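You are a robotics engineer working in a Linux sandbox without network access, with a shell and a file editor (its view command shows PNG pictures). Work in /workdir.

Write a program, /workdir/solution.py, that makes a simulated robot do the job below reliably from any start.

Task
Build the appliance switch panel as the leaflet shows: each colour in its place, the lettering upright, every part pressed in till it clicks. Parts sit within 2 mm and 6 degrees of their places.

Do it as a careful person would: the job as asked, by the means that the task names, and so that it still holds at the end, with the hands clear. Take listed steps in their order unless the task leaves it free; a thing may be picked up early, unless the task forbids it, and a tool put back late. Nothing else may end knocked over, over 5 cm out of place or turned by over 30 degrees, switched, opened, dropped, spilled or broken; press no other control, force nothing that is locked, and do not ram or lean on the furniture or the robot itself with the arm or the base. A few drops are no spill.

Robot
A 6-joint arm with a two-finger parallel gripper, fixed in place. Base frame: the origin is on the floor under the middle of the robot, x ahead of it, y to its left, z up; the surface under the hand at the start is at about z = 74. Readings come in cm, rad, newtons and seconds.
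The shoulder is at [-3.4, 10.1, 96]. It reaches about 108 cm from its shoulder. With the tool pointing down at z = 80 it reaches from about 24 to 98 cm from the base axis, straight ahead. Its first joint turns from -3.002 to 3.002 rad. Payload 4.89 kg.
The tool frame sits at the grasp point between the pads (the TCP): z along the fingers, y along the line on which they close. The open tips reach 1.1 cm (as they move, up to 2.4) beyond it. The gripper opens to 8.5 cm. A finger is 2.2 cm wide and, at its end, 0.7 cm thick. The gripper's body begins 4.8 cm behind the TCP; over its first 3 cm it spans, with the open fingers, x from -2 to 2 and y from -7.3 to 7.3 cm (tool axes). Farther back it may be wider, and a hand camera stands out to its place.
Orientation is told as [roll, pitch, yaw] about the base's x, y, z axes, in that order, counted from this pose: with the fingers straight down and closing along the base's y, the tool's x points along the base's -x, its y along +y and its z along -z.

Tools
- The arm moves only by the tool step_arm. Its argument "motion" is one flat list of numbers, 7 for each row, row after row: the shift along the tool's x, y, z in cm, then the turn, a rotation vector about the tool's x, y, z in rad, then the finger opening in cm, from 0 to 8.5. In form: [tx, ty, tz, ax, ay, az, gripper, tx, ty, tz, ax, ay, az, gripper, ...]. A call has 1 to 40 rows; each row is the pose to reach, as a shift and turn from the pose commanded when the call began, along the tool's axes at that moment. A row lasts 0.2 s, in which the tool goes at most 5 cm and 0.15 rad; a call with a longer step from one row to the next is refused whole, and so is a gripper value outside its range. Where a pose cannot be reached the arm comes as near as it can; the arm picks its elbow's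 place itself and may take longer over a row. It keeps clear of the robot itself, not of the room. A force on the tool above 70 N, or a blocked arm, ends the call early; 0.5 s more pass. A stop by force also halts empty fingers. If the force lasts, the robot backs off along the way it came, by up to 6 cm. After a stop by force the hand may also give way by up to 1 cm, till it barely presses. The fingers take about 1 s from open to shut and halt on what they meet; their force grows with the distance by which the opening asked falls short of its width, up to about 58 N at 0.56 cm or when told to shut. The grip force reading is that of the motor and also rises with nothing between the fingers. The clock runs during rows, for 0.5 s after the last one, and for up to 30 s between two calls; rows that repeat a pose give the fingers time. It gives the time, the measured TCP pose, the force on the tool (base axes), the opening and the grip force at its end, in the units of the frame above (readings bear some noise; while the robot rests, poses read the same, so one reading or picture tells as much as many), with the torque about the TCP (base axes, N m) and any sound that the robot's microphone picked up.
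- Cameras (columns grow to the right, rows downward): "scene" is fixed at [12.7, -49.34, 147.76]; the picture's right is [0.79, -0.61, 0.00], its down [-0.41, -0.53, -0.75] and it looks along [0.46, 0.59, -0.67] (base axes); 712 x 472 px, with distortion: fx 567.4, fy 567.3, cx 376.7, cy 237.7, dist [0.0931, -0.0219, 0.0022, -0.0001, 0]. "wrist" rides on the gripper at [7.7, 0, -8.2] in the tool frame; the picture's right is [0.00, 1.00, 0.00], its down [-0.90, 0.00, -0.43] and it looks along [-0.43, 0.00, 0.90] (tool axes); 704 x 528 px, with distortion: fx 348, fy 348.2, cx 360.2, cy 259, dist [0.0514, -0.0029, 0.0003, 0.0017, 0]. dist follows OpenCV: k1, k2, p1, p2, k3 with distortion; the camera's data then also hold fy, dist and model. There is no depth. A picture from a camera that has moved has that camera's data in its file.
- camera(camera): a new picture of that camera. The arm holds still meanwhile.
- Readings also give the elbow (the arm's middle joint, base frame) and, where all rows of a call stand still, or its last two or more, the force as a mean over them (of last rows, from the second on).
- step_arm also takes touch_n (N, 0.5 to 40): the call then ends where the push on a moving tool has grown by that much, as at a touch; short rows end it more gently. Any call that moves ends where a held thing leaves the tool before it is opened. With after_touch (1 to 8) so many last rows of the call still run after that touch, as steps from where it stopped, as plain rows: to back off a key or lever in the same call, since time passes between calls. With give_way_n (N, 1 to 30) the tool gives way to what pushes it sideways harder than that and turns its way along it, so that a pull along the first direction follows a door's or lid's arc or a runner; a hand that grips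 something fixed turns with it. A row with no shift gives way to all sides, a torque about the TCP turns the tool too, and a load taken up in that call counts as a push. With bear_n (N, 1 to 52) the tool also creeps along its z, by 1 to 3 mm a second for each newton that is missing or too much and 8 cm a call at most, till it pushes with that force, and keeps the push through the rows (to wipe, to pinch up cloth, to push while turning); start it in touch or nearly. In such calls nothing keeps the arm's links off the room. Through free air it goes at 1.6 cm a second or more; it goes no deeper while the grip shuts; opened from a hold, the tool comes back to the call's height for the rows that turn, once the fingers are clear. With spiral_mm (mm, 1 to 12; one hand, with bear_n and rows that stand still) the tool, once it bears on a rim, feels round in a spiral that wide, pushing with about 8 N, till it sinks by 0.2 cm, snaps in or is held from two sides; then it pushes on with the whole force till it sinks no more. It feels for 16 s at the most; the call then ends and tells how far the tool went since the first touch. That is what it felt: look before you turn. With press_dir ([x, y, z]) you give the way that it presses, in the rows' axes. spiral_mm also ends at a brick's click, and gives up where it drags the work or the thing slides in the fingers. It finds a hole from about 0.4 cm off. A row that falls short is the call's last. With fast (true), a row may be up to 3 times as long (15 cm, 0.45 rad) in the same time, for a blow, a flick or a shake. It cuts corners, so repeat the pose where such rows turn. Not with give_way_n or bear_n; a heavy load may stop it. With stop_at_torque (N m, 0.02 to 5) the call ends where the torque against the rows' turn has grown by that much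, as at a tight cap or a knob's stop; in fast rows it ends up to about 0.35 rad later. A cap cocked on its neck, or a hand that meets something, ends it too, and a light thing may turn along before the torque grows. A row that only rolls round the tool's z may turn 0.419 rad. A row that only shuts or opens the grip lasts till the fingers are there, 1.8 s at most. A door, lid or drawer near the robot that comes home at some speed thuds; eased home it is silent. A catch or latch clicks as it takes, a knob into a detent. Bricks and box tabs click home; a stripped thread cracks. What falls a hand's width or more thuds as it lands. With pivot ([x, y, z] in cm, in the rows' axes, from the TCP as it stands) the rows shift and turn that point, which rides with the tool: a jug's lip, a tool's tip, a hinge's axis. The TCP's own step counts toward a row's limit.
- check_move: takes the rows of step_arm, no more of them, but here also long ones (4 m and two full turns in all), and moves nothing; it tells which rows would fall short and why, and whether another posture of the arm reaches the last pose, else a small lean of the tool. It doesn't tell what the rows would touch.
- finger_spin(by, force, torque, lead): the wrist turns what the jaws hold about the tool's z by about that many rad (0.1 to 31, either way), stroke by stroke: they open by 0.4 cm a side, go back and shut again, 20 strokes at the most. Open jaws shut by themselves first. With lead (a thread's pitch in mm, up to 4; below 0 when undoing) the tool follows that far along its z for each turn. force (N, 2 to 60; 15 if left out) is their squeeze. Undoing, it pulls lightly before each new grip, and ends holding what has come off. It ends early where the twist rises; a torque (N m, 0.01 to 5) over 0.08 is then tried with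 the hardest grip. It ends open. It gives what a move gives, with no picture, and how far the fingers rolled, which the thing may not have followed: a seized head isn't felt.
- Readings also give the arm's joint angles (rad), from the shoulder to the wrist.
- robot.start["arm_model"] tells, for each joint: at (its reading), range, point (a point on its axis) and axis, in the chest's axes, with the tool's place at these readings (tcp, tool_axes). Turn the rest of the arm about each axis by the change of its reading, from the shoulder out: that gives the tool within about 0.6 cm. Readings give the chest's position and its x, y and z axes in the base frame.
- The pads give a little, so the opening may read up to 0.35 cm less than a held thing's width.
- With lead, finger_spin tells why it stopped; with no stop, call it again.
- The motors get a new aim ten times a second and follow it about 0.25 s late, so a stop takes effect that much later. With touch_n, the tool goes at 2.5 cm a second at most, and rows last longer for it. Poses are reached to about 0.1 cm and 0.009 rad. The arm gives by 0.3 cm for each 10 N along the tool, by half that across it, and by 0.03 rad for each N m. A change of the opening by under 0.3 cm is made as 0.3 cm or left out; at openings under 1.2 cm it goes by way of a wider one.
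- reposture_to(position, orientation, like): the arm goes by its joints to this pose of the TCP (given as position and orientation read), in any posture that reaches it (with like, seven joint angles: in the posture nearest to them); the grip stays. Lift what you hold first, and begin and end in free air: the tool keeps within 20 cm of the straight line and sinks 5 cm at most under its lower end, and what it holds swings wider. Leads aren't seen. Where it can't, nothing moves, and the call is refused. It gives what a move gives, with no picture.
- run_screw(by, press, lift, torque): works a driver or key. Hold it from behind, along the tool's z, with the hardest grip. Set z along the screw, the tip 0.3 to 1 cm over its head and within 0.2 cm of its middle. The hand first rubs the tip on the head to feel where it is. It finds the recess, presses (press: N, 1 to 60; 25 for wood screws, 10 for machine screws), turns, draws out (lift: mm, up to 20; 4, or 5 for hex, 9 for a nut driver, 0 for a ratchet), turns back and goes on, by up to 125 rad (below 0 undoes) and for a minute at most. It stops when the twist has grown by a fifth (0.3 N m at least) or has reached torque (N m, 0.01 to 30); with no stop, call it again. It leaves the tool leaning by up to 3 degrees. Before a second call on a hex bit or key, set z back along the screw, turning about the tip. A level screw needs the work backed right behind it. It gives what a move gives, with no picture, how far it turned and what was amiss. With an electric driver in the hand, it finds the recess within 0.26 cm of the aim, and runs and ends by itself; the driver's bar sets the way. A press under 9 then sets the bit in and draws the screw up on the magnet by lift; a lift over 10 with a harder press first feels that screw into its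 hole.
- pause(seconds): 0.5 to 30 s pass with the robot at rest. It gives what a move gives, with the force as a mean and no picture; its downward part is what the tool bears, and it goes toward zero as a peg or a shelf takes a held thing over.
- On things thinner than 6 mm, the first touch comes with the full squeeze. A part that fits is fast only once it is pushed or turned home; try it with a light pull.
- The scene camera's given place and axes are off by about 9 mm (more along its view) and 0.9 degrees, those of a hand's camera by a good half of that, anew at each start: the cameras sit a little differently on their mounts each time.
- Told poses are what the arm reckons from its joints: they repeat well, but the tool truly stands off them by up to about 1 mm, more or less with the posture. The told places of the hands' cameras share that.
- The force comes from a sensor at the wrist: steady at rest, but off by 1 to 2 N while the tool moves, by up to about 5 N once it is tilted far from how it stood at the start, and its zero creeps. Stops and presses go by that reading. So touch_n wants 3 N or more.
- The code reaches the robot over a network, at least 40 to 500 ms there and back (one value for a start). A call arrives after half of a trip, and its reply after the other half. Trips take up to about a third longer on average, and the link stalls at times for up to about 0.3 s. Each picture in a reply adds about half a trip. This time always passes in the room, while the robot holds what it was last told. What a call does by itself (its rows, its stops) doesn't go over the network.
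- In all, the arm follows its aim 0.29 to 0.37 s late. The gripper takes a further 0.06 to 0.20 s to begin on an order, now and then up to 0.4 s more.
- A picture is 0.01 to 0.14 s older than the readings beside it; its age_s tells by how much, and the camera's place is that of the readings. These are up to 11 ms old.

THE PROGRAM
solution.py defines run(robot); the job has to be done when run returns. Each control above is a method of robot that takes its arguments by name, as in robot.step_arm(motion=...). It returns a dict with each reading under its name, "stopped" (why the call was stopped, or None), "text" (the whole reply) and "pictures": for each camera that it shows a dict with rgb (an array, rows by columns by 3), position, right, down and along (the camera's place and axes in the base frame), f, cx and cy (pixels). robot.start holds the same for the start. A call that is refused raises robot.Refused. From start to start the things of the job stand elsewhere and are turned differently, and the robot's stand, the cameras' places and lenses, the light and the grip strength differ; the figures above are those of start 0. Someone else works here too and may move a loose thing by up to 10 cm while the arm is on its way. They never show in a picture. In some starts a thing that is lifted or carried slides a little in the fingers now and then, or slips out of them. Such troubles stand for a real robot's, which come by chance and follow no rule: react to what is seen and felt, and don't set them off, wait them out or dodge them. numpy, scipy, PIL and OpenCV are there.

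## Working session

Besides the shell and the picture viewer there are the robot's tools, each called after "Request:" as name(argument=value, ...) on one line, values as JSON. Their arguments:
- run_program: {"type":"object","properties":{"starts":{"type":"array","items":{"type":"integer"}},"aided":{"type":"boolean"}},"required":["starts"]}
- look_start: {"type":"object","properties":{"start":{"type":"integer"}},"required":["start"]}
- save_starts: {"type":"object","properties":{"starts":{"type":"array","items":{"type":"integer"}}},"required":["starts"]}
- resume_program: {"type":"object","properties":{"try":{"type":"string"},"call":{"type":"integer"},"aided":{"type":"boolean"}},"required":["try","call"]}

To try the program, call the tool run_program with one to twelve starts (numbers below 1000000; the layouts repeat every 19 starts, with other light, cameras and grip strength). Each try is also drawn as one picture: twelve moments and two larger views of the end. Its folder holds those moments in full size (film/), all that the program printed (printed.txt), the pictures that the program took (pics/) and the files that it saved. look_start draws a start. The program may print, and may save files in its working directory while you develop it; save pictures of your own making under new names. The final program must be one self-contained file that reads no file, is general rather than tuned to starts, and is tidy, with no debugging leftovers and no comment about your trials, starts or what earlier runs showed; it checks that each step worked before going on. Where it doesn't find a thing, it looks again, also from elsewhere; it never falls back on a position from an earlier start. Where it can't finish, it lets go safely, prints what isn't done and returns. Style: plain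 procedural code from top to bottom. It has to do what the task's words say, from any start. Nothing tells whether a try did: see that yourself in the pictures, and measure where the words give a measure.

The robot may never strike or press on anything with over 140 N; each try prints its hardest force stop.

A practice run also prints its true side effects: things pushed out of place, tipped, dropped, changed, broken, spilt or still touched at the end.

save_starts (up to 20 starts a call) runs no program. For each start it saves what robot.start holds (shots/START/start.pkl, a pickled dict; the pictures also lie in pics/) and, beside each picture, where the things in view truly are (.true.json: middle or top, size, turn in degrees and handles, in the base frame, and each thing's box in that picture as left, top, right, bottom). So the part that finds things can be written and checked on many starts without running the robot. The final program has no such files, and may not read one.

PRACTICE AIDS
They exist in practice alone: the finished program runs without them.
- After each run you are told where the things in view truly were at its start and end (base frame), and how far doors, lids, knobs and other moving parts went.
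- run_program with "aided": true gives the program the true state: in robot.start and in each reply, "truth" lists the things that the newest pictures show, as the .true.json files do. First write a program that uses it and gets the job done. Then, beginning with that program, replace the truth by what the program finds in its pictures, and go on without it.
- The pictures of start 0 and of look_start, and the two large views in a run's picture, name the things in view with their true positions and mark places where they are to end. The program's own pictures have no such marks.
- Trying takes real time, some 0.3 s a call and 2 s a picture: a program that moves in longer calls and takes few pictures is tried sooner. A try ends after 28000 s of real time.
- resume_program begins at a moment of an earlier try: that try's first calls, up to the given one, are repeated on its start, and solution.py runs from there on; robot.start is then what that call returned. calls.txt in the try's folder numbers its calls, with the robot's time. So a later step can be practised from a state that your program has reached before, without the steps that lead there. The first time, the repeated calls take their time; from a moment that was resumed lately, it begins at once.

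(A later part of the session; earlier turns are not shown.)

Request:
run_program(starts=[48,49,50,51,52,53,54,55,56,57], aided=true)

```text
start 48: the program ran to its end; ended at 592 s after 242 calls; force stops 0; side effects: none; picture: runs/022_start48/film.png
truly, at the start (base frame, cm): cable grommet middle [87.6, 2.9, 75.0], turned -158.0 degrees; cable grommet middle [56.5, 5.7, 75.0], turned -134.0 degrees; earth terminal block middle [69.9, -19.4, 74.7], turned 102.0 degrees; neutral terminal block middle [77.2, 10.1, 74.7], turned 109.0 degrees; grid frame middle [71.5, 26.0, 75.6], turned -90.0 degrees; oven switch module middle [62.5, -20.6, 75.2], turned -139.0 degrees; hob switch module middle [76.7, -22.1, 75.2], turned -88.0 degrees; fridge switch module middle [56.8, -14.1, 75.2], turned -74.0 degrees; dishwasher switch module middle [57.1, -7.2, 75.2], turned 13.0 degrees; dimmer module middle [61.0, -44.2, 75.2], turned 178.0 degrees; fan module middle [89.0, -5.7, 75.2], turned 26.0 degrees; microwave switch module middle [76.9, -29.0, 75.2], turned -41.0 degrees; fuse module middle [63.7, -50.4, 75.2], turned 48.0 degrees; cover plate middle [88.5, -27.0, 75.6], turned -90.0 degrees; fuse carrier middle [81.9, 19.4, 74.9], turned -39.0 degrees; control knob middle [64.6, 8.5, 74.7], turned 162.0 degrees
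truly, at the end (base frame, cm): cable grommet middle [70.5, -1.6, 75.7], turned -43.0 degrees; cable grommet middle [70.5, -6.4, 75.7], turned -78.0 degrees; earth terminal block middle [75.5, -1.2, 76.2], turned 90.0 degrees; neutral terminal block middle [75.5, -6.8, 76.2], turned 90.0 degrees; grid frame middle [71.5, 26.0, 75.6], turned -90.0 degrees; oven switch module middle [62.5, -20.6, 75.2], turned -139.0 degrees; hob switch module middle [76.7, -22.1, 75.2], turned -88.0 degrees; fridge switch module middle [56.8, -14.1, 75.2], turned -74.0 degrees; dishwasher switch module middle [57.1, -7.2, 75.2], turned 13.0 degrees; dimmer module middle [61.0, -44.2, 75.2], turned 178.0 degrees; fan module middle [89.0, -5.7, 75.2], turned 26.0 degrees; microwave switch module middle [76.9, -29.0, 75.2], turned -41.0 degrees; fuse module middle [63.7, -50.4, 75.2], turned 48.0 degrees; cover plate middle [88.5, -27.0, 75.6], turned -90.0 degrees; fuse carrier middle [81.9, 19.4, 74.9], turned -39.0 degrees; control knob middle [64.1, 8.7, 74.7], turned 171.0 degrees
Stopped at the frame: end of test. Not fitted: frame, oven, hob, fridge, dishwasher, dimmer, fan, microwave, fuse, cover, knob, knob, carrier.

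start 49: the program ran to its end; ended at 543 s after 210 calls; force stops 0; side effects: none; picture: runs/022_start49/film.png
truly, at the start (base frame, cm): cable grommet middle [62.8, 27.0, 75.0], turned -132.0 degrees; cable grommet middle [81.0, 46.3, 75.0], turned 29.0 degrees; earth terminal block middle [83.3, 15.2, 74.7], turned 147.0 degrees; neutral terminal block middle [78.5, 28.9, 74.7], turned 124.0 degrees; grid frame middle [66.5, 41.0, 75.6], turned -90.0 degrees; oven switch module middle [51.4, -6.2, 75.2], turned -114.0 degrees; hob switch module middle [59.5, -2.9, 75.2], turned -77.0 degrees; fridge switch module middle [70.5, -8.9, 75.2], turned -121.0 degrees; dishwasher switch module middle [58.9, -31.2, 75.2], turned 130.0 degrees; dimmer module middle [68.8, -24.2, 75.2], turned 102.0 degrees; fan module middle [40.3, -11.8, 75.2], turned -71.0 degrees; microwave switch module middle [48.6, 7.0, 75.2], turned -64.0 degrees; fuse module middle [62.2, -22.3, 75.2], turned 40.0 degrees; cover plate middle [83.5, -12.0, 75.6], turned -90.0 degrees; fuse carrier middle [84.4, 9.0, 74.9], turned 101.0 degrees; control knob middle [85.6, 26.0, 74.7], turned 8.0 degrees
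truly, at the end (base frame, cm): cable grommet middle [65.5, 13.4, 75.7], turned -169.0 degrees; cable grommet middle [65.5, 8.6, 75.7], turned 80.0 degrees; earth terminal block middle [70.5, 13.8, 76.2], turned 90.0 degrees; neutral terminal block middle [70.5, 8.2, 76.2], turned 90.0 degrees; grid frame middle [66.5, 41.0, 75.6], turned -90.0 degrees; oven switch module middle [51.4, -6.2, 75.2], turned -114.0 degrees; hob switch module middle [59.5, -2.9, 75.2], turned -77.0 degrees; fridge switch module middle [70.5, -8.9, 75.2], turned -121.0 degrees; dishwasher switch module middle [58.9, -31.2, 75.2], turned 130.0 degrees; dimmer module middle [68.8, -24.2, 75.2], turned 102.0 degrees; fan module middle [40.3, -11.8, 75.2], turned -71.0 degrees; microwave switch module middle [48.6, 7.0, 75.2], turned -64.0 degrees; fuse module middle [62.2, -22.3, 75.2], turned 40.0 degrees; cover plate middle [83.5, -12.0, 75.6], turned -90.0 degrees; fuse carrier middle [84.4, 9.0, 74.9], turned 101.0 degrees; control knob middle [85.6, 26.0, 74.7], turned 8.0 degrees
Stopped at the frame: end of test. Not fitted: frame, oven, hob, fridge, dishwasher, dimmer, fan, microwave, fuse, cover, knob, knob, carrier.

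start 50: the program ran to its end; ended at 536 s after 224 calls; force stops 0; side effects: none; picture: runs/022_start50/film.png
truly, at the start (base frame, cm): cable grommet middle [81.2, 10.3, 75.0], turned -73.0 degrees; cable grommet middle [87.5, 10.1, 75.0], turned -7.0 degrees; earth terminal block middle [85.3, 49.2, 74.7], turned -111.0 degrees; neutral terminal block middle [62.8, 26.1, 74.7], turned -147.0 degrees; grid frame middle [66.5, 41.0, 75.6], turned -90.0 degrees; oven switch module middle [62.0, -7.5, 75.2], turned 90.0 degrees; hob switch module middle [64.2, -18.2, 75.2], turned 97.0 degrees; fridge switch module middle [84.3, -31.1, 75.2], turned 154.0 degrees; dishwasher switch module middle [52.6, 5.6, 75.2], turned 33.0 degrees; dimmer module middle [50.5, -9.1, 75.2], turned 138.0 degrees; fan module middle [66.2, -26.2, 75.2], turned 140.0 degrees; microwave switch module middle [86.3, 2.6, 75.2], turned -104.0 degrees; fuse module middle [70.1, -7.4, 75.2], turned 26.0 degrees; cover plate middle [83.5, -12.0, 75.6], turned -90.0 degrees; fuse carrier middle [76.4, 53.2, 74.9], turned -21.0 degrees; control knob middle [51.2, 15.1, 74.7], turned 132.0 degrees
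truly, at the end (base frame, cm): cable grommet middle [65.5, 13.4, 75.7], turned 58.0 degrees; cable grommet middle [65.5, 8.6, 75.7], turned 139.0 degrees; earth terminal block middle [73.9, 14.4, 76.2], turned -90.0 degrees; neutral terminal block middle [62.8, 26.1, 74.7], turned -147.0 degrees; grid frame middle [66.5, 41.0, 75.6], turned -90.0 degrees; oven switch module middle [62.0, -7.5, 75.2], turned 90.0 degrees; hob switch module middle [64.2, -18.2, 75.2], turned 97.0 degrees; fridge switch module middle [84.3, -31.1, 75.2], turned 154.0 degrees; dishwasher switch module middle [52.6, 5.6, 75.2], turned 33.0 degrees; dimmer module middle [50.5, -9.1, 75.2], turned 138.0 degrees; fan module middle [66.2, -26.2, 75.2], turned 140.0 degrees; microwave switch module middle [86.3, 2.6, 75.2], turned -104.0 degrees; fuse module middle [70.1, -7.4, 75.2], turned 26.0 degrees; cover plate middle [83.5, -12.0, 75.6], turned -90.0 degrees; fuse carrier middle [76.4, 53.2, 74.9], turned -21.0 degrees; control knob middle [51.2, 15.1, 74.7], turned 132.0 degrees
Stopped at the earth block: it is held fast. Not fitted: earth block, neutral block, frame, oven, hob, fridge, dishwasher, dimmer, fan, microwave, fuse, cover, knob, knob, carrier.

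start 51: the program ran to its end; ended at 884 s after 390 calls; force stops 1, the hardest at 70 N; side effects: none; picture: runs/022_start51/film.png
truly, at the start (base frame, cm): cable grommet middle [71.3, 34.7, 75.0], turned -127.0 degrees; cable grommet middle [74.0, 29.1, 75.0], turned 69.0 degrees; earth terminal block middle [56.0, 25.0, 74.7], turned -96.0 degrees; neutral terminal block middle [72.9, 45.8, 74.7], turned -168.0 degrees; grid frame middle [56.5, 41.0, 75.6], turned -90.0 degrees; oven switch module middle [36.4, -10.4, 75.2], turned 115.0 degrees; hob switch module middle [50.2, -14.2, 75.2], turned 28.0 degrees; fridge switch module middle [64.6, -25.7, 75.2], turned -172.0 degrees; dishwasher switch module middle [71.1, 1.2, 75.2], turned 59.0 degrees; dimmer module middle [59.0, -18.1, 75.2], turned -20.0 degrees; fan module middle [34.9, 3.2, 75.2], turned -91.0 degrees; microwave switch module middle [71.8, 19.2, 75.2], turned 126.0 degrees; fuse module middle [52.0, -22.4, 75.2], turned -146.0 degrees; cover plate middle [73.5, -12.0, 75.6], turned -90.0 degrees; fuse carrier middle [71.1, 12.9, 74.9], turned 88.0 degrees; control knob middle [44.1, 12.0, 74.7], turned -64.0 degrees
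truly, at the end (base frame, cm): cable grommet middle [55.5, 8.7, 75.8], turned -81.0 degrees; cable grommet middle [55.5, 13.4, 75.7], turned 136.0 degrees; earth terminal block middle [60.5, 13.8, 76.2], turned 90.0 degrees; neutral terminal block middle [60.5, 8.2, 76.2], turned 90.0 degrees; grid frame middle [56.5, 41.0, 75.6], turned -90.0 degrees; oven switch module middle [36.4, -10.4, 75.2], turned 115.0 degrees; hob switch module middle [50.2, -14.2, 75.2], turned 28.0 degrees; fridge switch module middle [64.6, -25.7, 75.2], turned -172.0 degrees; dishwasher switch module middle [71.1, 1.2, 75.2], turned 59.0 degrees; dimmer module middle [59.0, -18.1, 75.2], turned -20.0 degrees; fan module middle [34.9, 3.2, 75.2], turned -91.0 degrees; microwave switch module middle [71.8, 19.2, 75.2], turned 126.0 degrees; fuse module middle [52.0, -22.4, 75.2], turned -146.0 degrees; cover plate middle [73.5, -12.0, 75.6], turned -90.0 degrees; fuse carrier middle [71.1, 12.9, 74.9], turned 88.0 degrees; control knob middle [44.1, 12.0, 74.7], turned -64.0 degrees
Stopped at the frame: end of test. Not fitted: frame, oven, hob, fridge, dishwasher, dimmer, fan, microwave, fuse, cover, knob, knob, carrier.
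A part was heard to pop out of its seat and has not clicked in again.

start 52: the program ran to its end; ended at 596 s after 253 calls; force stops 0; side effects: none; picture: runs/022_start52/film.png
truly, at the start (base frame, cm): cable grommet middle [75.7, 43.4, 75.0], turned -104.0 degrees; cable grommet middle [44.8, 11.6, 75.0], turned 162.0 degrees; earth terminal block middle [49.1, 26.1, 74.7], turned 177.0 degrees; neutral terminal block middle [74.7, 27.1, 74.7], turned 156.0 degrees; grid frame middle [61.5, 41.0, 75.6], turned -90.0 degrees; oven switch module middle [61.0, -12.1, 75.2], turned 12.0 degrees; hob switch module middle [64.0, -30.3, 75.2], turned -60.0 degrees; fridge switch module middle [76.5, 8.9, 75.2], turned -111.0 degrees; dishwasher switch module middle [47.6, 2.8, 75.2], turned 172.0 degrees; dimmer module middle [50.0, -6.9, 75.2], turned 63.0 degrees; fan module middle [35.7, -22.3, 75.2], turned 174.0 degrees; microwave switch module middle [41.9, -13.0, 75.2], turned -86.0 degrees; fuse module middle [66.9, -8.1, 75.2], turned 166.0 degrees; cover plate middle [78.5, -12.0, 75.6], turned -90.0 degrees; fuse carrier middle [74.5, 35.6, 74.9], turned 177.0 degrees; control knob middle [72.3, 50.4, 74.7], turned 163.0 degrees
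truly, at the end (base frame, cm): cable grommet middle [60.5, 13.4, 75.7], turned -166.0 degrees; cable grommet middle [60.5, 8.6, 75.7], turned 163.0 degrees; earth terminal block middle [65.5, 13.8, 76.2], turned 90.0 degrees; neutral terminal block middle [65.5, 8.2, 76.2], turned 90.0 degrees; grid frame middle [61.5, 41.0, 75.6], turned -90.0 degrees; oven switch module middle [61.0, -12.1, 75.2], turned 12.0 degrees; hob switch module middle [64.0, -30.3, 75.2], turned -60.0 degrees; fridge switch module middle [76.5, 8.9, 75.2], turned -111.0 degrees; dishwasher switch module middle [47.6, 2.8, 75.2], turned 172.0 degrees; dimmer module middle [50.0, -6.9, 75.2], turned 63.0 degrees; fan module middle [35.7, -22.3, 75.2], turned 174.0 degrees; microwave switch module middle [41.9, -13.0, 75.2], turned -86.0 degrees; fuse module middle [66.9, -8.1, 75.2], turned 166.0 degrees; cover plate middle [78.5, -12.0, 75.6], turned -90.0 degrees; fuse carrier middle [74.5, 35.6, 74.9], turned 177.0 degrees; control knob middle [72.3, 50.4, 74.7], turned 163.0 degrees
Stopped at the frame: end of test. Not fitted: frame, oven, hob, fridge, dishwasher, dimmer, fan, microwave, fuse, cover, knob, knob, carrier.

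start 53: the program ran to its end; ended at 1085 s after 386 calls; force stops 0; side effects: none; picture: runs/022_start53/film.png
truly, at the start (base frame, cm): cable grommet middle [71.8, 1.7, 75.0], turned 72.0 degrees; cable grommet middle [61.8, -8.0, 75.0], turned -125.0 degrees; earth terminal block middle [69.8, 29.6, 74.7], turned 117.0 degrees; neutral terminal block middle [69.9, 18.0, 74.7], turned -151.0 degrees; grid frame middle [56.5, 36.0, 75.6], turned -90.0 degrees; oven switch module middle [47.8, -15.1, 75.2], turned 97.0 degrees; hob switch module middle [47.6, -28.6, 75.2], turned -22.0 degrees; fridge switch module middle [54.8, -22.7, 75.2], turned 174.0 degrees; dishwasher switch module middle [50.9, 21.0, 75.2], turned 51.0 degrees; dimmer module middle [36.0, 1.9, 75.2], turned -59.0 degrees; fan module middle [71.6, -3.7, 75.2], turned 94.0 degrees; microwave switch module middle [54.9, -13.7, 75.2], turned -145.0 degrees; fuse module middle [49.1, -35.5, 75.2], turned -26.0 degrees; cover plate middle [73.5, -17.0, 75.6], turned -90.0 degrees; fuse carrier middle [44.2, 2.6, 74.9], turned 138.0 degrees; control knob middle [74.8, 15.9, 74.7], turned 73.0 degrees
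truly, at the end (base frame, cm): cable grommet middle [55.5, 8.4, 75.7], turned 77.0 degrees; cable grommet middle [55.5, 3.6, 75.7], turned 121.0 degrees; earth terminal block middle [60.5, 8.8, 76.2], turned 90.0 degrees; neutral terminal block middle [60.5, 3.2, 76.2], turned -90.0 degrees; grid frame middle [56.5, 36.0, 75.6], turned -90.0 degrees; oven switch module middle [47.8, -15.1, 75.2], turned 97.0 degrees; hob switch module middle [47.6, -28.6, 75.2], turned -22.0 degrees; fridge switch module middle [54.8, -22.7, 75.2], turned 174.0 degrees; dishwasher switch module middle [50.9, 21.0, 75.2], turned 51.0 degrees; dimmer module middle [36.0, 1.9, 75.2], turned -59.0 degrees; fan module middle [71.6, -3.7, 75.2], turned 94.0 degrees; microwave switch module middle [54.9, -13.7, 75.2], turned -145.0 degrees; fuse module middle [49.1, -35.5, 75.2], turned -26.0 degrees; cover plate middle [73.5, -17.0, 75.6], turned -90.0 degrees; fuse carrier middle [44.2, 2.6, 74.9], turned 138.0 degrees; control knob middle [74.8, 15.9, 74.7], turned 73.0 degrees
Stopped at the frame: end of test. Not fitted: frame, oven, hob, fridge, dishwasher, dimmer, fan, microwave, fuse, cover, knob, knob, carrier.

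start 54: the program ran to its end; ended at 564 s after 227 calls; force stops 0; side effects: none; picture: runs/022_start54/film.png
truly, at the start (base frame, cm): cable grommet middle [77.7, 38.1, 75.0], turned -22.0 degrees; cable grommet middle [85.0, 18.9, 75.0], turned -117.0 degrees; earth terminal block middle [79.5, 18.1, 74.7], turned -115.0 degrees; neutral terminal block middle [57.7, 24.7, 74.7], turned -172.0 degrees; grid frame middle [66.5, 41.0, 75.6], turned -90.0 degrees; oven switch module middle [59.5, -11.9, 75.2], turned -155.0 degrees; hob switch module middle [51.3, 6.8, 75.2], turned -165.0 degrees; fridge switch module middle [69.9, -32.8, 75.2], turned -171.0 degrees; dishwasher switch module middle [49.9, -11.5, 75.2], turned -53.0 degrees; dimmer module middle [64.6, -25.5, 75.2], turned 113.0 degrees; fan module middle [42.2, -6.6, 75.2], turned 150.0 degrees; microwave switch module middle [68.1, -6.0, 75.2], turned 137.0 degrees; fuse module middle [80.6, 25.0, 75.2], turned 30.0 degrees; cover plate middle [83.5, -12.0, 75.6], turned -90.0 degrees; fuse carrier middle [70.3, 61.1, 74.9], turned 96.0 degrees; control knob middle [81.4, 11.6, 74.7], turned -35.0 degrees
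truly, at the end (base frame, cm): cable grommet middle [65.5, 8.6, 75.7], turned -156.0 degrees; cable grommet middle [65.5, 13.4, 75.7], turned -178.0 degrees; earth terminal block middle [70.5, 13.8, 76.2], turned -90.0 degrees; neutral terminal block middle [70.5, 8.2, 76.2], turned 90.0 degrees; grid frame middle [66.5, 41.0, 75.6], turned -90.0 degrees; oven switch module middle [59.5, -11.9, 75.2], turned -155.0 degrees; hob switch module middle [51.3, 6.8, 75.2], turned -165.0 degrees; fridge switch module middle [69.9, -32.8, 75.2], turned -171.0 degrees; dishwasher switch module middle [49.9, -11.5, 75.2], turned -53.0 degrees; dimmer module middle [64.6, -25.5, 75.2], turned 113.0 degrees; fan module middle [42.2, -6.6, 75.2], turned 150.0 degrees; microwave switch module middle [68.1, -6.0, 75.2], turned 137.0 degrees; fuse module middle [80.6, 25.0, 75.2], turned 30.0 degrees; cover plate middle [83.5, -12.0, 75.6], turned -90.0 degrees; fuse carrier middle [70.3, 61.1, 74.9], turned 96.0 degrees; control knob middle [81.4, 11.6, 74.7], turned -35.0 degrees
Stopped at the frame: end of test. Not fitted: frame, oven, hob, fridge, dishwasher, dimmer, fan, microwave, fuse, cover, knob, knob, carrier.

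start 55: the program ran to its end; ended at 546 s after 229 calls; force stops 0; side effects: none; picture: runs/022_start55/film.png
truly, at the start (base frame, cm): cable grommet middle [85.0, 51.8, 75.0], turned 75.0 degrees; cable grommet middle [76.0, 24.3, 75.0], turned -92.0 degrees; earth terminal block middle [54.7, 19.3, 74.7], turned 114.0 degrees; neutral terminal block middle [72.8, 53.4, 74.7], turned -66.0 degrees; grid frame middle [66.5, 41.0, 75.6], turned -90.0 degrees; oven switch module middle [50.8, -20.5, 75.2], turned -149.0 degrees; hob switch module middle [72.6, -24.8, 75.2], turned 11.0 degrees; fridge switch module middle [62.5, -8.6, 75.2], turned -4.0 degrees; dishwasher switch module middle [84.2, 9.2, 75.2], turned 18.0 degrees; dimmer module middle [61.0, -28.0, 75.2], turned 172.0 degrees; fan module middle [70.4, -16.5, 75.2], turned 139.0 degrees; microwave switch module middle [71.6, -8.9, 75.2], turned 160.0 degrees; fuse module middle [82.8, 18.9, 75.2], turned -143.0 degrees; cover plate middle [83.5, -12.0, 75.6], turned -90.0 degrees; fuse carrier middle [86.6, 26.2, 74.9], turned -130.0 degrees; control knob middle [69.0, 29.5, 74.7], turned 112.0 degrees
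truly, at the end (base frame, cm): cable grommet middle [65.5, 8.6, 75.7], turned -12.0 degrees; cable grommet middle [65.5, 13.4, 75.7], turned -150.0 degrees; earth terminal block middle [70.5, 13.8, 76.2], turned 90.0 degrees; neutral terminal block middle [70.5, 8.2, 76.2], turned -90.0 degrees; grid frame middle [66.5, 41.0, 75.6], turned -90.0 degrees; oven switch module middle [50.8, -20.5, 75.2], turned -149.0 degrees; hob switch module middle [72.6, -24.8, 75.2], turned 11.0 degrees; fridge switch module middle [62.5, -8.6, 75.2], turned -4.0 degrees; dishwasher switch module middle [84.2, 9.2, 75.2], turned 18.0 degrees; dimmer module middle [61.0, -28.0, 75.2], turned 172.0 degrees; fan module middle [70.4, -16.5, 75.2], turned 139.0 degrees; microwave switch module middle [71.6, -8.9, 75.2], turned 160.0 degrees; fuse module middle [82.8, 18.9, 75.2], turned -143.0 degrees; cover plate middle [83.5, -12.0, 75.6], turned -90.0 degrees; fuse carrier middle [86.6, 26.2, 74.9], turned -130.0 degrees; control knob middle [69.0, 29.5, 74.7], turned 112.0 degrees
Stopped at the frame: end of test. Not fitted: frame, oven, hob, fridge, dishwasher, dimmer, fan, microwave, fuse, cover, knob, knob, carrier.

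start 56: the program ran to its end; ended at 757 s after 264 calls; force stops 0; side effects: none; picture: runs/022_start56/film.png
truly, at the start (base frame, cm): cable grommet middle [51.7, 27.3, 75.0], turned -21.0 degrees; cable grommet middle [68.6, -0.3, 75.0], turned -65.0 degrees; earth terminal block middle [71.6, 9.8, 74.7], turned -144.0 degrees; neutral terminal block middle [70.1, 23.2, 74.7], turned -50.0 degrees; grid frame middle [56.5, 41.0, 75.6], turned -90.0 degrees; oven switch module middle [58.6, -34.1, 75.2], turned 146.0 degrees; hob switch module middle [43.2, -30.0, 75.2], turned 6.0 degrees; fridge switch module middle [60.4, -20.1, 75.2], turned 77.0 degrees; dishwasher switch module middle [60.2, -8.0, 75.2], turned -155.0 degrees; dimmer module middle [41.2, -22.1, 75.2], turned -177.0 degrees; fan module middle [52.3, -9.0, 75.2], turned -153.0 degrees; microwave switch module middle [38.8, -3.0, 75.2], turned 35.0 degrees; fuse module middle [74.2, -23.7, 75.2], turned 80.0 degrees; cover plate middle [73.5, -12.0, 75.6], turned -90.0 degrees; fuse carrier middle [39.7, 9.4, 74.9], turned -79.0 degrees; control knob middle [61.9, 29.5, 74.7], turned 142.0 degrees
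truly, at the end (base frame, cm): cable grommet middle [53.5, 32.0, 75.0], turned 164.0 degrees; cable grommet middle [55.5, 13.4, 75.7], turned -125.0 degrees; earth terminal block middle [71.6, 9.8, 74.7], turned -144.0 degrees; neutral terminal block middle [70.1, 23.2, 74.7], turned -50.0 degrees; grid frame middle [56.5, 41.0, 75.6], turned -90.0 degrees; oven switch module middle [58.6, -34.1, 75.2], turned 146.0 degrees; hob switch module middle [43.2, -30.0, 75.2], turned 6.0 degrees; fridge switch module middle [60.4, -20.1, 75.2], turned 77.0 degrees; dishwasher switch module middle [60.2, -8.0, 75.2], turned -155.0 degrees; dimmer module middle [41.2, -22.1, 75.2], turned -177.0 degrees; fan module middle [52.3, -9.0, 75.2], turned -153.0 degrees; microwave switch module middle [38.8, -3.0, 75.2], turned 35.0 degrees; fuse module middle [74.2, -23.7, 75.2], turned 80.0 degrees; cover plate middle [73.5, -12.0, 75.6], turned -90.0 degrees; fuse carrier middle [39.7, 9.4, 74.9], turned -79.0 degrees; control knob middle [61.9, 29.5, 74.7], turned 142.0 degrees
Stopped at the grommet: it was not found. Not fitted: grommet, earth block, neutral block, frame, oven, hob, fridge, dishwasher, dimmer, fan, microwave, fuse, cover, knob, knob, carrier.

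start 57: the program ran to its end; ended at 756 s after 282 calls; force stops 0; side effects: none; picture: runs/022_start57/film.png
truly, at the start (base frame, cm): cable grommet middle [59.4, 26.5, 75.0], turned 12.0 degrees; cable grommet middle [63.6, -7.5, 75.0], turned -97.0 degrees; earth terminal block middle [73.7, 34.8, 74.7], turned 65.0 degrees; neutral terminal block middle [54.6, 29.3, 74.7], turned 67.0 degrees; grid frame middle [61.5, 41.0, 75.6], turned -90.0 degrees; oven switch module middle [74.8, 9.4, 75.2], turned 7.0 degrees; hob switch module middle [50.1, 8.5, 75.2], turned 103.0 degrees; fridge switch module middle [50.4, 0.9, 75.2], turned 41.0 degrees; dishwasher switch module middle [57.6, -11.1, 75.2], turned 162.0 degrees; dimmer module middle [46.9, -17.4, 75.2], turned -86.0 degrees; fan module middle [77.2, 2.1, 75.2], turned -50.0 degrees; microwave switch module middle [51.1, 20.9, 75.2], turned -41.0 degrees; fuse module middle [51.9, -23.9, 75.2], turned -97.0 degrees; cover plate middle [78.5, -12.0, 75.6], turned -90.0 degrees; fuse carrier middle [41.6, 16.6, 74.9], turned -98.0 degrees; control knob middle [76.4, 58.1, 74.7], turned -164.0 degrees
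truly, at the end (base frame, cm): cable grommet middle [60.5, 8.6, 75.7], turned 24.0 degrees; cable grommet middle [60.5, 13.4, 75.7], turned 106.0 degrees; earth terminal block middle [65.5, 13.8, 76.2], turned 90.0 degrees; neutral terminal block middle [65.5, 8.2, 76.2], turned 90.0 degrees; grid frame middle [61.5, 41.0, 75.6], turned -90.0 degrees; oven switch module middle [74.8, 9.4, 75.2], turned 7.0 degrees; hob switch module middle [50.1, 8.5, 75.2], turned 103.0 degrees; fridge switch module middle [50.4, 0.9, 75.2], turned 41.0 degrees; dishwasher switch module middle [57.6, -11.1, 75.2], turned 162.0 degrees; dimmer module middle [46.9, -17.4, 75.2], turned -86.0 degrees; fan module middle [77.2, 2.1, 75.2], turned -50.0 degrees; microwave switch module middle [51.1, 20.9, 75.2], turned -41.0 degrees; fuse module middle [51.9, -23.9, 75.2], turned -97.0 degrees; cover plate middle [78.5, -12.0, 75.6], turned -90.0 degrees; fuse carrier middle [41.6, 16.6, 74.9], turned -98.0 degrees; control knob middle [76.4, 58.1, 74.7], turned -164.0 degrees
Stopped at the frame: end of test. Not fitted: frame, oven, hob, fridge, dishwasher, dimmer, fan, microwave, fuse, cover, knob, knob, carrier.
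```

```bash
cd /workdir && ls && cat dev/log.sh && W=175 dev/log.sh 022_start50 022_start51 022_start56
```

```text
__pycache__
dev
pics
runs
shots
solution.py
src
start0
#!/bin/sh
# odd events of runs
for d in "$@"; do echo "== $d"; grep -E "CHAOS [a-z]|FREE|DRAG|WRONG|GAVE|STUCK|left the|pop|Stopped at|END|Traceback|Error|pics ([4-9]|[1-9][0-9])" /workdir/runs/$d/log.txt | grep -v "STUCK None\|STUCK CHAOS" | sed 's/; the commanded pose.*one//; s/(\(\-\?[0-9.]*\))/\1/g; s/array//; s/  */ /g; s/\[.run., .fit_part., /[/; s/sight.*pics/pics/' | cut -c1-${W:-125}; done
== 022_start50
[84 p17] CHAOS grommet [ 3.22 1.4 11.18]
[108 p22] FREE grommet at [ 2.9 -2.4 2.8] tilt 26 match 0.79 ('err', ([0.02, 0.03, 0.05]), 26)
[108 p22] locate grommet [ 2.44 -2.44 1.87] tilt 26 match 0.79 pics 5 
[179 p26] STUCK the fingers did not close on it ['fit_part', 'fetch', 'pick']
[202 p29] CHAOS grommet [ 1.45 -0.78 11.13]
[226 p34] FREE grommet at [-3.8 -2.4 2.8] tilt 91 match 0.86 ('err', ([ 0.03, 0.01, -0.07]), 90)
[226 p34] locate grommet [-4.71 -2.79 2.78] tilt 91 match 0.86 pics 5 
[325 p40] CHAOS earth block [2.97 2.74 7.13]
[348 p45] FREE earth block at [5.9 2.7 2.3] tilt 178 match 0.80 ('err', ([0.04, 0.01, 0.08]), 180)
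[348 p45] locate earth block [5.89 2.74 3.02] tilt 178 match 0.80 pics 5 
[368 p45] STUCK the fingers did not close on it ['fit_part', 'fetch', 'make_room', 'pick']
[395 p50] FREE earth block at [6.3 3.4 2.2] tilt 98 match 0.81 ('err', ([-0.04, 0.01, -0.01]), 180)
[395 p50] locate earth block [7.03 3.35 2.33] tilt 98 match 0.81 pics 5 WRONG [-0. 0. -0.] 180
[420 p50] STUCK it is held fast ['fit_part', 'fetch', 'make_room', 'pick']
[443 p55] FREE earth block at [6.4 3.4 2.3] tilt 178 match 0.79 ('err', ([0.04, 0.02, 0.08]), 180)
[443 p55] locate earth block [6.42 3.37 3.02] tilt 178 match 0.79 pics 5 
[475 p55] STUCK it is held fast ['fit_part', 'fetch', 'make_room', 'pick']
[498 p60] FREE earth block at [6.4 3.4 2.3] tilt 179 match 0.80 ('err', ([0.05, 0.05, 0.07]), 180)
[498 p60] locate earth block [6.43 3.38 3.01] tilt 179 match 0.80 pics 5 
[530 p60] STUCK it is held fast ['fit_part', 'fetch', 'make_room', 'pick']
[530 p60] GAVE UP earth block it is held fast
[536 p60] END calls 161 real 543 cpu 93 None
== 022_start51
[84 p17] CHAOS grommet [ 3.31 6.9 11.18]
[196 p26] CHAOS grommet [-2. -2.48 7.14]
[219 p31] FREE grommet at [-1.2 0. 2.7] tilt 62 match 0.75 ('err', ([ 0.13, 0.08, -0.05]), 62)
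[219 p31] locate grommet [-0.44 0.43 2.18] tilt 62 match 0.75 pics 5 
[324 p37] CHAOS earth block [ 0.81 8.33 11.09]
[491 p48] CHAOS neutral block [ 4.14 0.64 10.99]
[515 p53] FREE neutral block at [0.3 0.9 2.2] tilt 92 match 0.93 ('err', ([0.09, 0. , 0.06]), 90)
[515 p53] locate neutral block [-0.29 1.17 2.19] tilt 92 match 0.93 pics 5 
[531 p53] DRAG neutral block [0.1, -0.6, -0.6]
[552 p58] FREE neutral block at [0.4 0.7 2.1] tilt 92 match 0.94 ('err', ([0.03, 0.01, 0.03]), 90)
[552 p58] locate neutral block [-0.26 0.98 2.16] tilt 92 match 0.94 pics 5 
[569 p58] DRAG neutral block [0.2, -0.6, -0.3]
[591 p63] FREE neutral block at [0.3 0.4 2.1] tilt 92 match 0.95 ('err', ([0.06, 0.03, 0.04]), 90)
[591 p63] locate neutral block [-0.33 0.7 2.16] tilt 92 match 0.95 pics 5 
[610 p63] DRAG neutral block [0.4, -0.4, -0.3]
[634 p68] FREE neutral block at [0.2 0.1 2.2] tilt 91 match 0.95 ('err', ([ 0.08, -0. , 0.07]), 90)
[634 p68] locate neutral block [-0.41 0.47 2.19] tilt 91 match 0.95 pics 5 
[646 p68] move pop None F [0.1, 1.1, 3.6] w 1.45 [1.04 0.19 4.47]
[646 p68] STUCK the fingers did not close on it ['fit_part', 'fetch', 'make_room', 'pick']
[672 p73] FREE neutral block at [-0.6 0.2 2.1] tilt 92 match 0.86 ('err', ([0.02, 0.02, 0.04]), 90)
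[672 p73] locate neutral block [-0.66 0.87 2.16] tilt 92 match 0.86 pics 5 
[688 p73] DRAG neutral block [-0.1, -0.3, -0.4]
[710 p78] FREE neutral block at [-0.6 0.2 2.1] tilt 90 match 0.80 ('err', ([0.11, 0. , 0.03]), 90)
[710 p78] locate neutral block [-0.55 -0.55 2.14] tilt 90 match 0.80 pics 5 
[723 p78] STUCK stopped in row 1: the force on the tool passed its limit at 70 N (the readings are from after the stop) ['fetch', 'make_room', 'drag', 'go']
[745 p83] FREE neutral block at [-0.5 0.1 2.2] tilt 92 match 0.83 ('err', ([0.04, 0.05, 0.07]), 90)
[745 p83] locate neutral block [-0.54 0.8 2.2 ] tilt 92 match 0.83 pics 5 
[760 p83] DRAG neutral block [0.1, -0.1, -0.3]
[780 p88] FREE neutral block at [-0.2 0. 2.2] tilt 91 match 0.82 ('err', ([ 0.05, -0.03, 0.1 ]), 90)
[780 p88] locate neutral block [-0.2 -0.68 2.21] tilt 91 match 0.82 pics 5 
[878 p92] STUCK end of test ['_run_module_as_main', '_run_code', '<module>', 'run']
[884 p92] END calls 294 real 757 cpu 99 1, the hardest at 70 N
== 022_start56
[95 p17] CHAOS grommet [-2. 2.49 7.25]
[122 p22] FREE grommet at [-0.9 1.7 2.4] tilt 179 match 0.65 None
[122 p22] locate grommet [-0.91 1.71 3.45] tilt 179 match 0.65 pics 5 
[267 p29] CHAOS grommet [-3.34 3.76 11.09]
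[293 p34] FREE grommet at [ -6.5 -19.6 1.3] tilt 97 match 0.39 ('err', ([ -4.48, -21.98, -0.37]), 0)
[317 p37] FREE grommet at [-2.1 2.5 2.3] tilt 151 match 0.63 ('err', ([-0.1 , 0.09, 0.56]), 0)
[341 p40] FREE grommet at [-5. 2.5 10.6] tilt 110 match 0.23 ('err', ([-3.02, 0.11, 8.92]), 0)
[412 p53] FREE grommet at [6.2 5.1 4.4] tilt 89 match 0.37 ('err', ([8.22, 2.71, 2.67]), 0)
[435 p56] FREE grommet at [-4. 21. 0.9] tilt 179 match 0.77 ('err', ([-0.04, 0.03, -0.07]), 180)
[511 p70] FREE grommet at [-2. 2.4 1.6] tilt 3 match 0.85 ('err', ([ 0.01, 0.04, -0.06]), 0)
[534 p73] FREE grommet at [ 1.1 33.8 1.7] tilt 116 match 0.22 ('err', ([ 5.13, 12.87, 0.66]), 180)
[558 p76] FREE grommet at [ -6.4 -19.9 2.1] tilt 92 match 0.42 ('err', ([ -4.44, -22.32, 0.36]), 0)
[582 p79] FREE grommet at [-2.1 2.5 2.1] tilt 141 match 0.63 ('err', ([-0.11, 0.12, 0.44]), 0)
[659 p93] FREE grommet at [-1.9 2.4 1.8] tilt 40 match 0.64 ('err', ([ 0.13, -0.01, 0.14]), 0)
[682 p96] FREE grommet at [ 2.3 27.8 15.4] tilt 87 match 0.15 ('err', ([ 6.31, 6.86, 14.39]), 180)
[711 p99] FREE grommet at [-6.7 -4.2 12.1] tilt 90 match 0.23 ('err', ([-4.68, -6.56, 10.37]), 0)
[734 p102] FREE grommet at [-2. 2.3 1.7] tilt 9 match 0.74 ('err', ([ 0.03, -0.04, -0.02]), 0)
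[734 p102] STUCK it was not found ['fit_part', 'fetch', 'locate']
[746 p102] STUCK it was not found ['fit_part', 'fetch', 'locate']
[749 p102] STUCK it was not found ['fit_part', 'fetch', 'locate']
[752 p102] STUCK it was not found ['fit_part', 'fetch', 'locate']
[752 p102] GAVE UP grommet it was not found
[757 p102] END calls 160 real 760 cpu 202 None
```

```bash
cd /workdir && wc -l src/*.py && cat src/h_handle.py
```

```text
   87 src/a_math.py
  154 src/b_models.py
  109 src/c_arm.py
  232 src/d_camera.py
  336 src/e_find.py
   92 src/f_clear.py
  287 src/g_look.py
  262 src/h_handle.py
  194 src/i_seat.py
 1753 total
# ---------------------------------------------------------------- picking and placing

def grip_pose(tips, closing, approach, width):
    """The tool pose with the fingertips about a point, closed to that width."""
    return pose(tips - approach * finger_reach(width), np.c_[np.cross(closing, approach), closing, approach])


def poses_alike(part):
    """The part's pose, and for a round part others that look the same."""
    if part["name"] not in ROUND:
        return [part["pose"]]
    if abs(part["pose"][2, 2]) > 0.9:
        return [spun(part["pose"], angle) for angle in np.arange(0, 180, 20) * DEG]
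    return [spun(part["pose"], np.arctan2(-part["pose"][2, 0], part["pose"][2, 1]))]


def fitting_grips(part):
    """Grips from straight above an upright part, with which it can be put in its place."""
    hold = FITTING[part["name"]]
    for T in poses_alike(part):
        for side, aside in lattice([1, -1], ASIDES.get(part["name"], [0])):
            tool = T @ grip_pose(hold["tips"] + aside * Y, side * X, -Z, hold["width"])
            yield {"tool": tool, "part": T, "width": hold["width"], "cost": abs(aside)}


def widest(name, axis):
    """A part's width along one of its axes, and the middle of the place where it is that wide."""
    corners = SHAPES[name]["corners"]
    along = corners @ axis
    ends = [corners[np.abs(along - end) < 0.015] for end in (along.min(), along.max())]
    return np.ptp(along), np.mean([(end.min(0) + end.max(0)) / 2 for end in ends], 0)


def leaning_grip(name, T, closing, lean, turn):
    """A grip across one of the part's level axes that leans about that axis, after which the part
    can be set down turned by so much about it. The fingertips stay off the table both times."""
    width, centre = widest(name, closing)
    up = unit(T[2, :3] - closing * (T[2, :3] @ closing))
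    approach = rot(closing * lean) @ -up
    tips = centre + 0.45 * approach
    for above in (up, rot(-closing * turn) @ up):
        lowest = tips @ above - 1.1 * abs(np.cross(closing, approach) @ above)
        tips = tips + above * max(0, (SHAPES[name]["corners"] @ above).min() + 0.25 - lowest)
    rest = resting(SHAPES[name], rot(-closing * turn) @ up)
    return {"tool": T @ grip_pose(tips, closing, approach, width), "part": T, "width": width, "rest": rest}


def level_axes(T, axes, slope):
    return [side * axis for axis in axes for side in (1, -1) if abs(T[2, :3] @ axis) < slope]


def turning_grips(part):
    """Grips that lean toward the part's top, so that up to a quarter turn brings the top further up.
    A low part, which leaves the hand less room to lean, is let go a little short of that."""
    name = part["name"]
    short = 0 if name in MODULES else 10 * DEG
    for T in poses_alike(part):
        for closing in level_axes(T, (X, Y), 0.3):
            tilt = np.arctan2(closing @ np.cross(Z, T[2, :3]), T[2, 2])
            for way in (1, -1) if abs(tilt) > 160 * DEG else (np.sign(tilt),):
                turn = way * min(abs(tilt), np.pi / 2)
                for share in (0.33, 0.4, 0.48, 0.56, 0.63):
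                    grip = leaning_grip(name, T, closing, -turn * share, turn)
                    rest = standing(SHAPES[name], grip["rest"][:3, :3] @ rot(-closing * way * short))
                    balls = hand_balls(grip["width"])[-7:]
                    room = min((apply(tool, balls[:, :3])[:, 2] - balls[:, 3]).min()
                               for tool in (rest @ inv(T) @ grip["tool"], shifted(grip["tool"], -Z * TABLE)))
                    if room > 0.7:
                        yield {**grip, "rest": rest, "cost": -0.3 * min(room, 2)}


def shifting_grips(part):
    """Grips with which a part can be lifted just as it lies: across two of its faces or, where it is
    hemmed in, a plain pinch from above."""
    name = part["name"]
    for T in poses_alike(part):
        for closing in level_axes(T, (X, Y, Z), 0.62):
            for degrees in (0, 15, -15, 30, -30):
                cost = abs(degrees) / 50 + 0.5 * abs(closing[2]) + 2 * abs(T[2, :3] @ closing)
                yield {**leaning_grip(name, T, closing, degrees * DEG, 0), "cost": cost}
    T, rest = part["pose"], standing(SHAPES[name], part["pose"][:3, :3])
    corners = apply(T, SHAPES[name]["corners"])
    for yaw, aside, depth in lattice(np.arange(0, 360, 15) * DEG, [0, 0.8, -0.8], [0.45, 0.1]):
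        ahead, closing, _ = rot(Z * yaw).T
        width = np.ptp(corners @ closing)
        askew = np.arccos(min(1, np.abs(closing @ T[:3, :3])[2 * (name not in ROUND):].max()))
        tool = grip_pose(place(part) + aside * ahead - depth * Z, closing, -Z, width)
        yield {"tool": tool, "part": T, "width": width, "rest": rest, "cost": 2.5 + abs(aside) - depth + askew}


def swing(A, B):
    return norm(lean_and_yaw(A) - lean_and_yaw(B))


def best_grip(part, grips):
    """The grip, of those given, that leaves the hand most room; None if none leaves enough.
    Nothing but the part may lie in the way of the closing fingers."""
    blocks, options = obstacles(but=part), []
    for grip in grips:
        if joints_for(shifted(grip["tool"], 5 * Z)) is None:
            continue
        width = grip["width"]
        swept = lattice([-1, 0, 1], [width / 2 + 0.15, -width / 2 - 0.15], finger_reach(width) - np.arange(3))
        for play, cost in ((1.4, 0), (0.9, 0.6)):
            tool = shifted(grip["tool"], 0.15 * Z)
            gap, height = clearance(tool, width + play, blocks)
            least = min(gap, distances(apply(tool, swept), blocks).min() + 0.08)
            if least > (0.05 if part["name"] in PLATES else 0.2) and height > 0.15:
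                cost += grip["cost"] - min(gap, 1.2) + 0.05 * swing(tool, state["aim"])
                options.append((cost, {**grip, "opening": width + play, "gap": gap}))
    return min(options, key=first)[1] if options else None


def next_grip(part):
    """The grip that gets on with the job: for fitting if the part is upright, else for turning it."""
    return best_grip(part, fitting_grips(part) if upright(part) else turning_grips(part))


def feel_down(target, force=5, fine=0.3, last=1.2, up=Z):
    """Straight down to a pose, in fine steps for the last part; False if something is touched on the way."""
    true_up()
    rows = between(state["aim"], shifted(target, up * np.clip(state["aim"][2, 3] - target[2, 3], 0, last)), 0.5)
    return move(*rows, *between(rows[-1], target, fine), target, touch_n=force)


def pick(part, grip):
    """Takes hold of a part and lifts it. One that is to be fitted is first viewed between the fingers."""
    tool, model = grip["tool"], SHAPES[part["name"]]
    up = unit(Z - tool[:3, 1] * tool[2, 1])
    travel(shifted(tool, 5 * up), grip["opening"])
    if not feel_down(tool, up=up):
        if state["tool"][2, 3] > tool[2, 3] + 0.25:
            raise Stuck("the fingers met something")
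        go(shifted(state["aim"], 0.15 * Z))
    go(state["aim"], opening=0)
    width = state["reply"]["width"]
    least, most = (max(0.9, grip["width"] - 0.7), grip["width"] + 0.3) if "rest" in grip else grip["width"] + np.array([-0.22, 0.14])
    if not least < width < most:
        raise Stuck("the fingers did not close on it")
    held = {**part, "pose": inv(tool) @ grip["part"]}
    held["pose"][[0, 2], 3] = (inv(state["tool"]) @ grip["part"])[[0, 2], 3]
    if "rest" not in grip:
        view = take_view()
        held["pose"][0, 3] = fit_in_hand(view, model, held["pose"], [0.1, 0.08, 0.02, 0.003, 0.003, 0.01])[0][0, 3]
        held["look"] = as_seen(view, model, view["tool"] @ held["pose"])
    forget(part)
    state["held"] = held
    if not move(shifted(state["aim"], 1.5 * Z), step=0.5, touch_n=25) and state["reply"]["width"] > 0.8:
        state["loose"].append(release(1.2))
        raise Stuck("it is held fast")
    check_hold(width)
    rise(2.5)
    check_hold(width)


def check_hold(width):
    if state["reply"]["width"] < width - 0.5:
        raise Stuck("it slipped out of the fingers")


def release(play):
    """Opens the fingers by so much and lifts the hand clear; returns the part as it was left."""
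    held, state["held"] = state["held"], None
    part = held and {**held, "pose": state["tool"] @ held["pose"]}
    go(state["aim"], opening=state["reply"]["width"] + play)
    rise(5)
    return part


def landing(rest, shunned):
    """A tool pose that sets the held part on a free spot of the table, lying as in rest;
    if possible, one from which it can be taken up again as it is needed."""
    held, blocks, here = state["held"], obstacles(), state["tool"][:3, 3]
    box = state["box"][:3, 3] * [1, 1, 0] + Z * TABLE
    spots = box + lattice(np.arange(-27, 16, 3), np.arange(-42, 43, 3), [0])
    room = distances(spots + 0.5 * Z, blocks) - radius(SHAPES[held["name"]])
    reach = apart(spots, state["arm"]["points"][0])
    over_box = (apart(np.linspace(here, spots, 12), box) < 11).mean(0)
    costs = apart(spots, here) + 100 * over_box + 6 * np.maximum(0, 5 - room) + 2 * np.maximum(0, reach - 68)
    for spot in shunned:
        room[apart(spots, spot) < 8] = 0
    usable, free = (room > 2) & (reach > 36) & (reach < 80), []
    for spot in spots[usable][np.argsort(costs[usable])]:
        tools = [spun(pose(spot), yaw) @ rest @ inv(held["pose"]) for yaw in np.arange(0, 360, 20) * DEG]
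        for tool in sorted(tools, key=lambda tool: swing(tool, state["aim"])):
            gap = clearance(tool, state["reply"]["width"] + 1.4, blocks)[0]
            if gap > 1.5 and joints_for(shifted(tool, 7 * Z)) is not None:
                free.append(tool)
                grip = next_grip({**held, "pose": tool @ held["pose"]})
                if grip and grip["gap"] > 1:
                    return tool
        if len(free) > 400:
            break
    if not free:
        raise Stuck("no free spot to set it down")
    return free[0]


def put_down(rest):
    """Sets the held part down on a free spot of the table."""
    shunned, width = [], state["reply"]["width"]
    while len(shunned) < 4:
        tool = landing(rest, shunned)
        travel(shifted(tool, 4.5 * Z))
        check_hold(width)
        feel_down(shifted(tool, -0.3 * Z), force=4, fine=0.2)
        check_hold(width)
        if state["tool"][2, 3] < tool[2, 3] + 0.8:
            break
        shunned.append(tool[:3, 3])
        rise(4)
    state["loose"].append(release(1.4))


def drag(part):
    """Draws a part out from the box's wall, under the shut fingertips."""
    way = unit((state["box"][:3, 3] - place(part)) * [1, 1, 0])
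    top = np.r_[place(part)[:2], apply(part["pose"], SHAPES[part["name"]]["corners"])[:, 2].max()]
    blocks = obstacles(but=part)
    tools = [grip_pose(top + ahead * way, rot(Z * yaw) @ Y, -Z, 0)
             for ahead, yaw in lattice([0, 0.4], np.arange(0, 360, 15) * DEG)]
    gap, tool = max(((clearance(tool, 0, blocks)[0], tool) for tool in tools), key=first)
    if gap < 0.1:
        raise Stuck("the fingers cannot get at it")
    travel(shifted(tool, 5 * Z), 0)
    feel_down(shifted(tool, -0.6 * Z), force=4, fine=0.2)
    go(shifted(state["aim"], -0.1 * Z))
    move(shifted(state["aim"], 2 * way), step=0.25, touch_n=8)
    rise(5)


def make_room(part):
    """Moves a part that cannot be gripped as needed to a better spot, or else one of its neighbours."""
    near = [thing for thing in state["loose"] if thing["name"] in SMALL
            and apart(place(thing), place(part)) < radius(SHAPES[part["name"]]) + 6]
    for thing in sorted(near, key=lambda thing: apart(place(thing), place(part))):
        grip = best_grip(thing, shifting_grips(thing))
        if grip:
            pick(thing, grip)
            return put_down(grip["rest"])
        if thing is part and np.abs(apply(inv(state["box"]), place(part))[:2]).max() < 7:
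            return drag(part)
    raise Stuck("the fingers cannot get at it")


def fetch(name, home):
    """Gets a part of that name into the hand, held for fitting, unless it already lies in its seat."""
    for _ in range(7):
        part = locate(name)
        grip = next_grip(part)
        if grip is None:
            if upright(part) and apart(place(part), apply(state["box"], home)) < 0.5:
                return
            make_room(part)
            continue
        pick(part, grip)
        if upright(part):
            return
        put_down(grip["rest"])
    raise Stuck("it could not be set upright")
```

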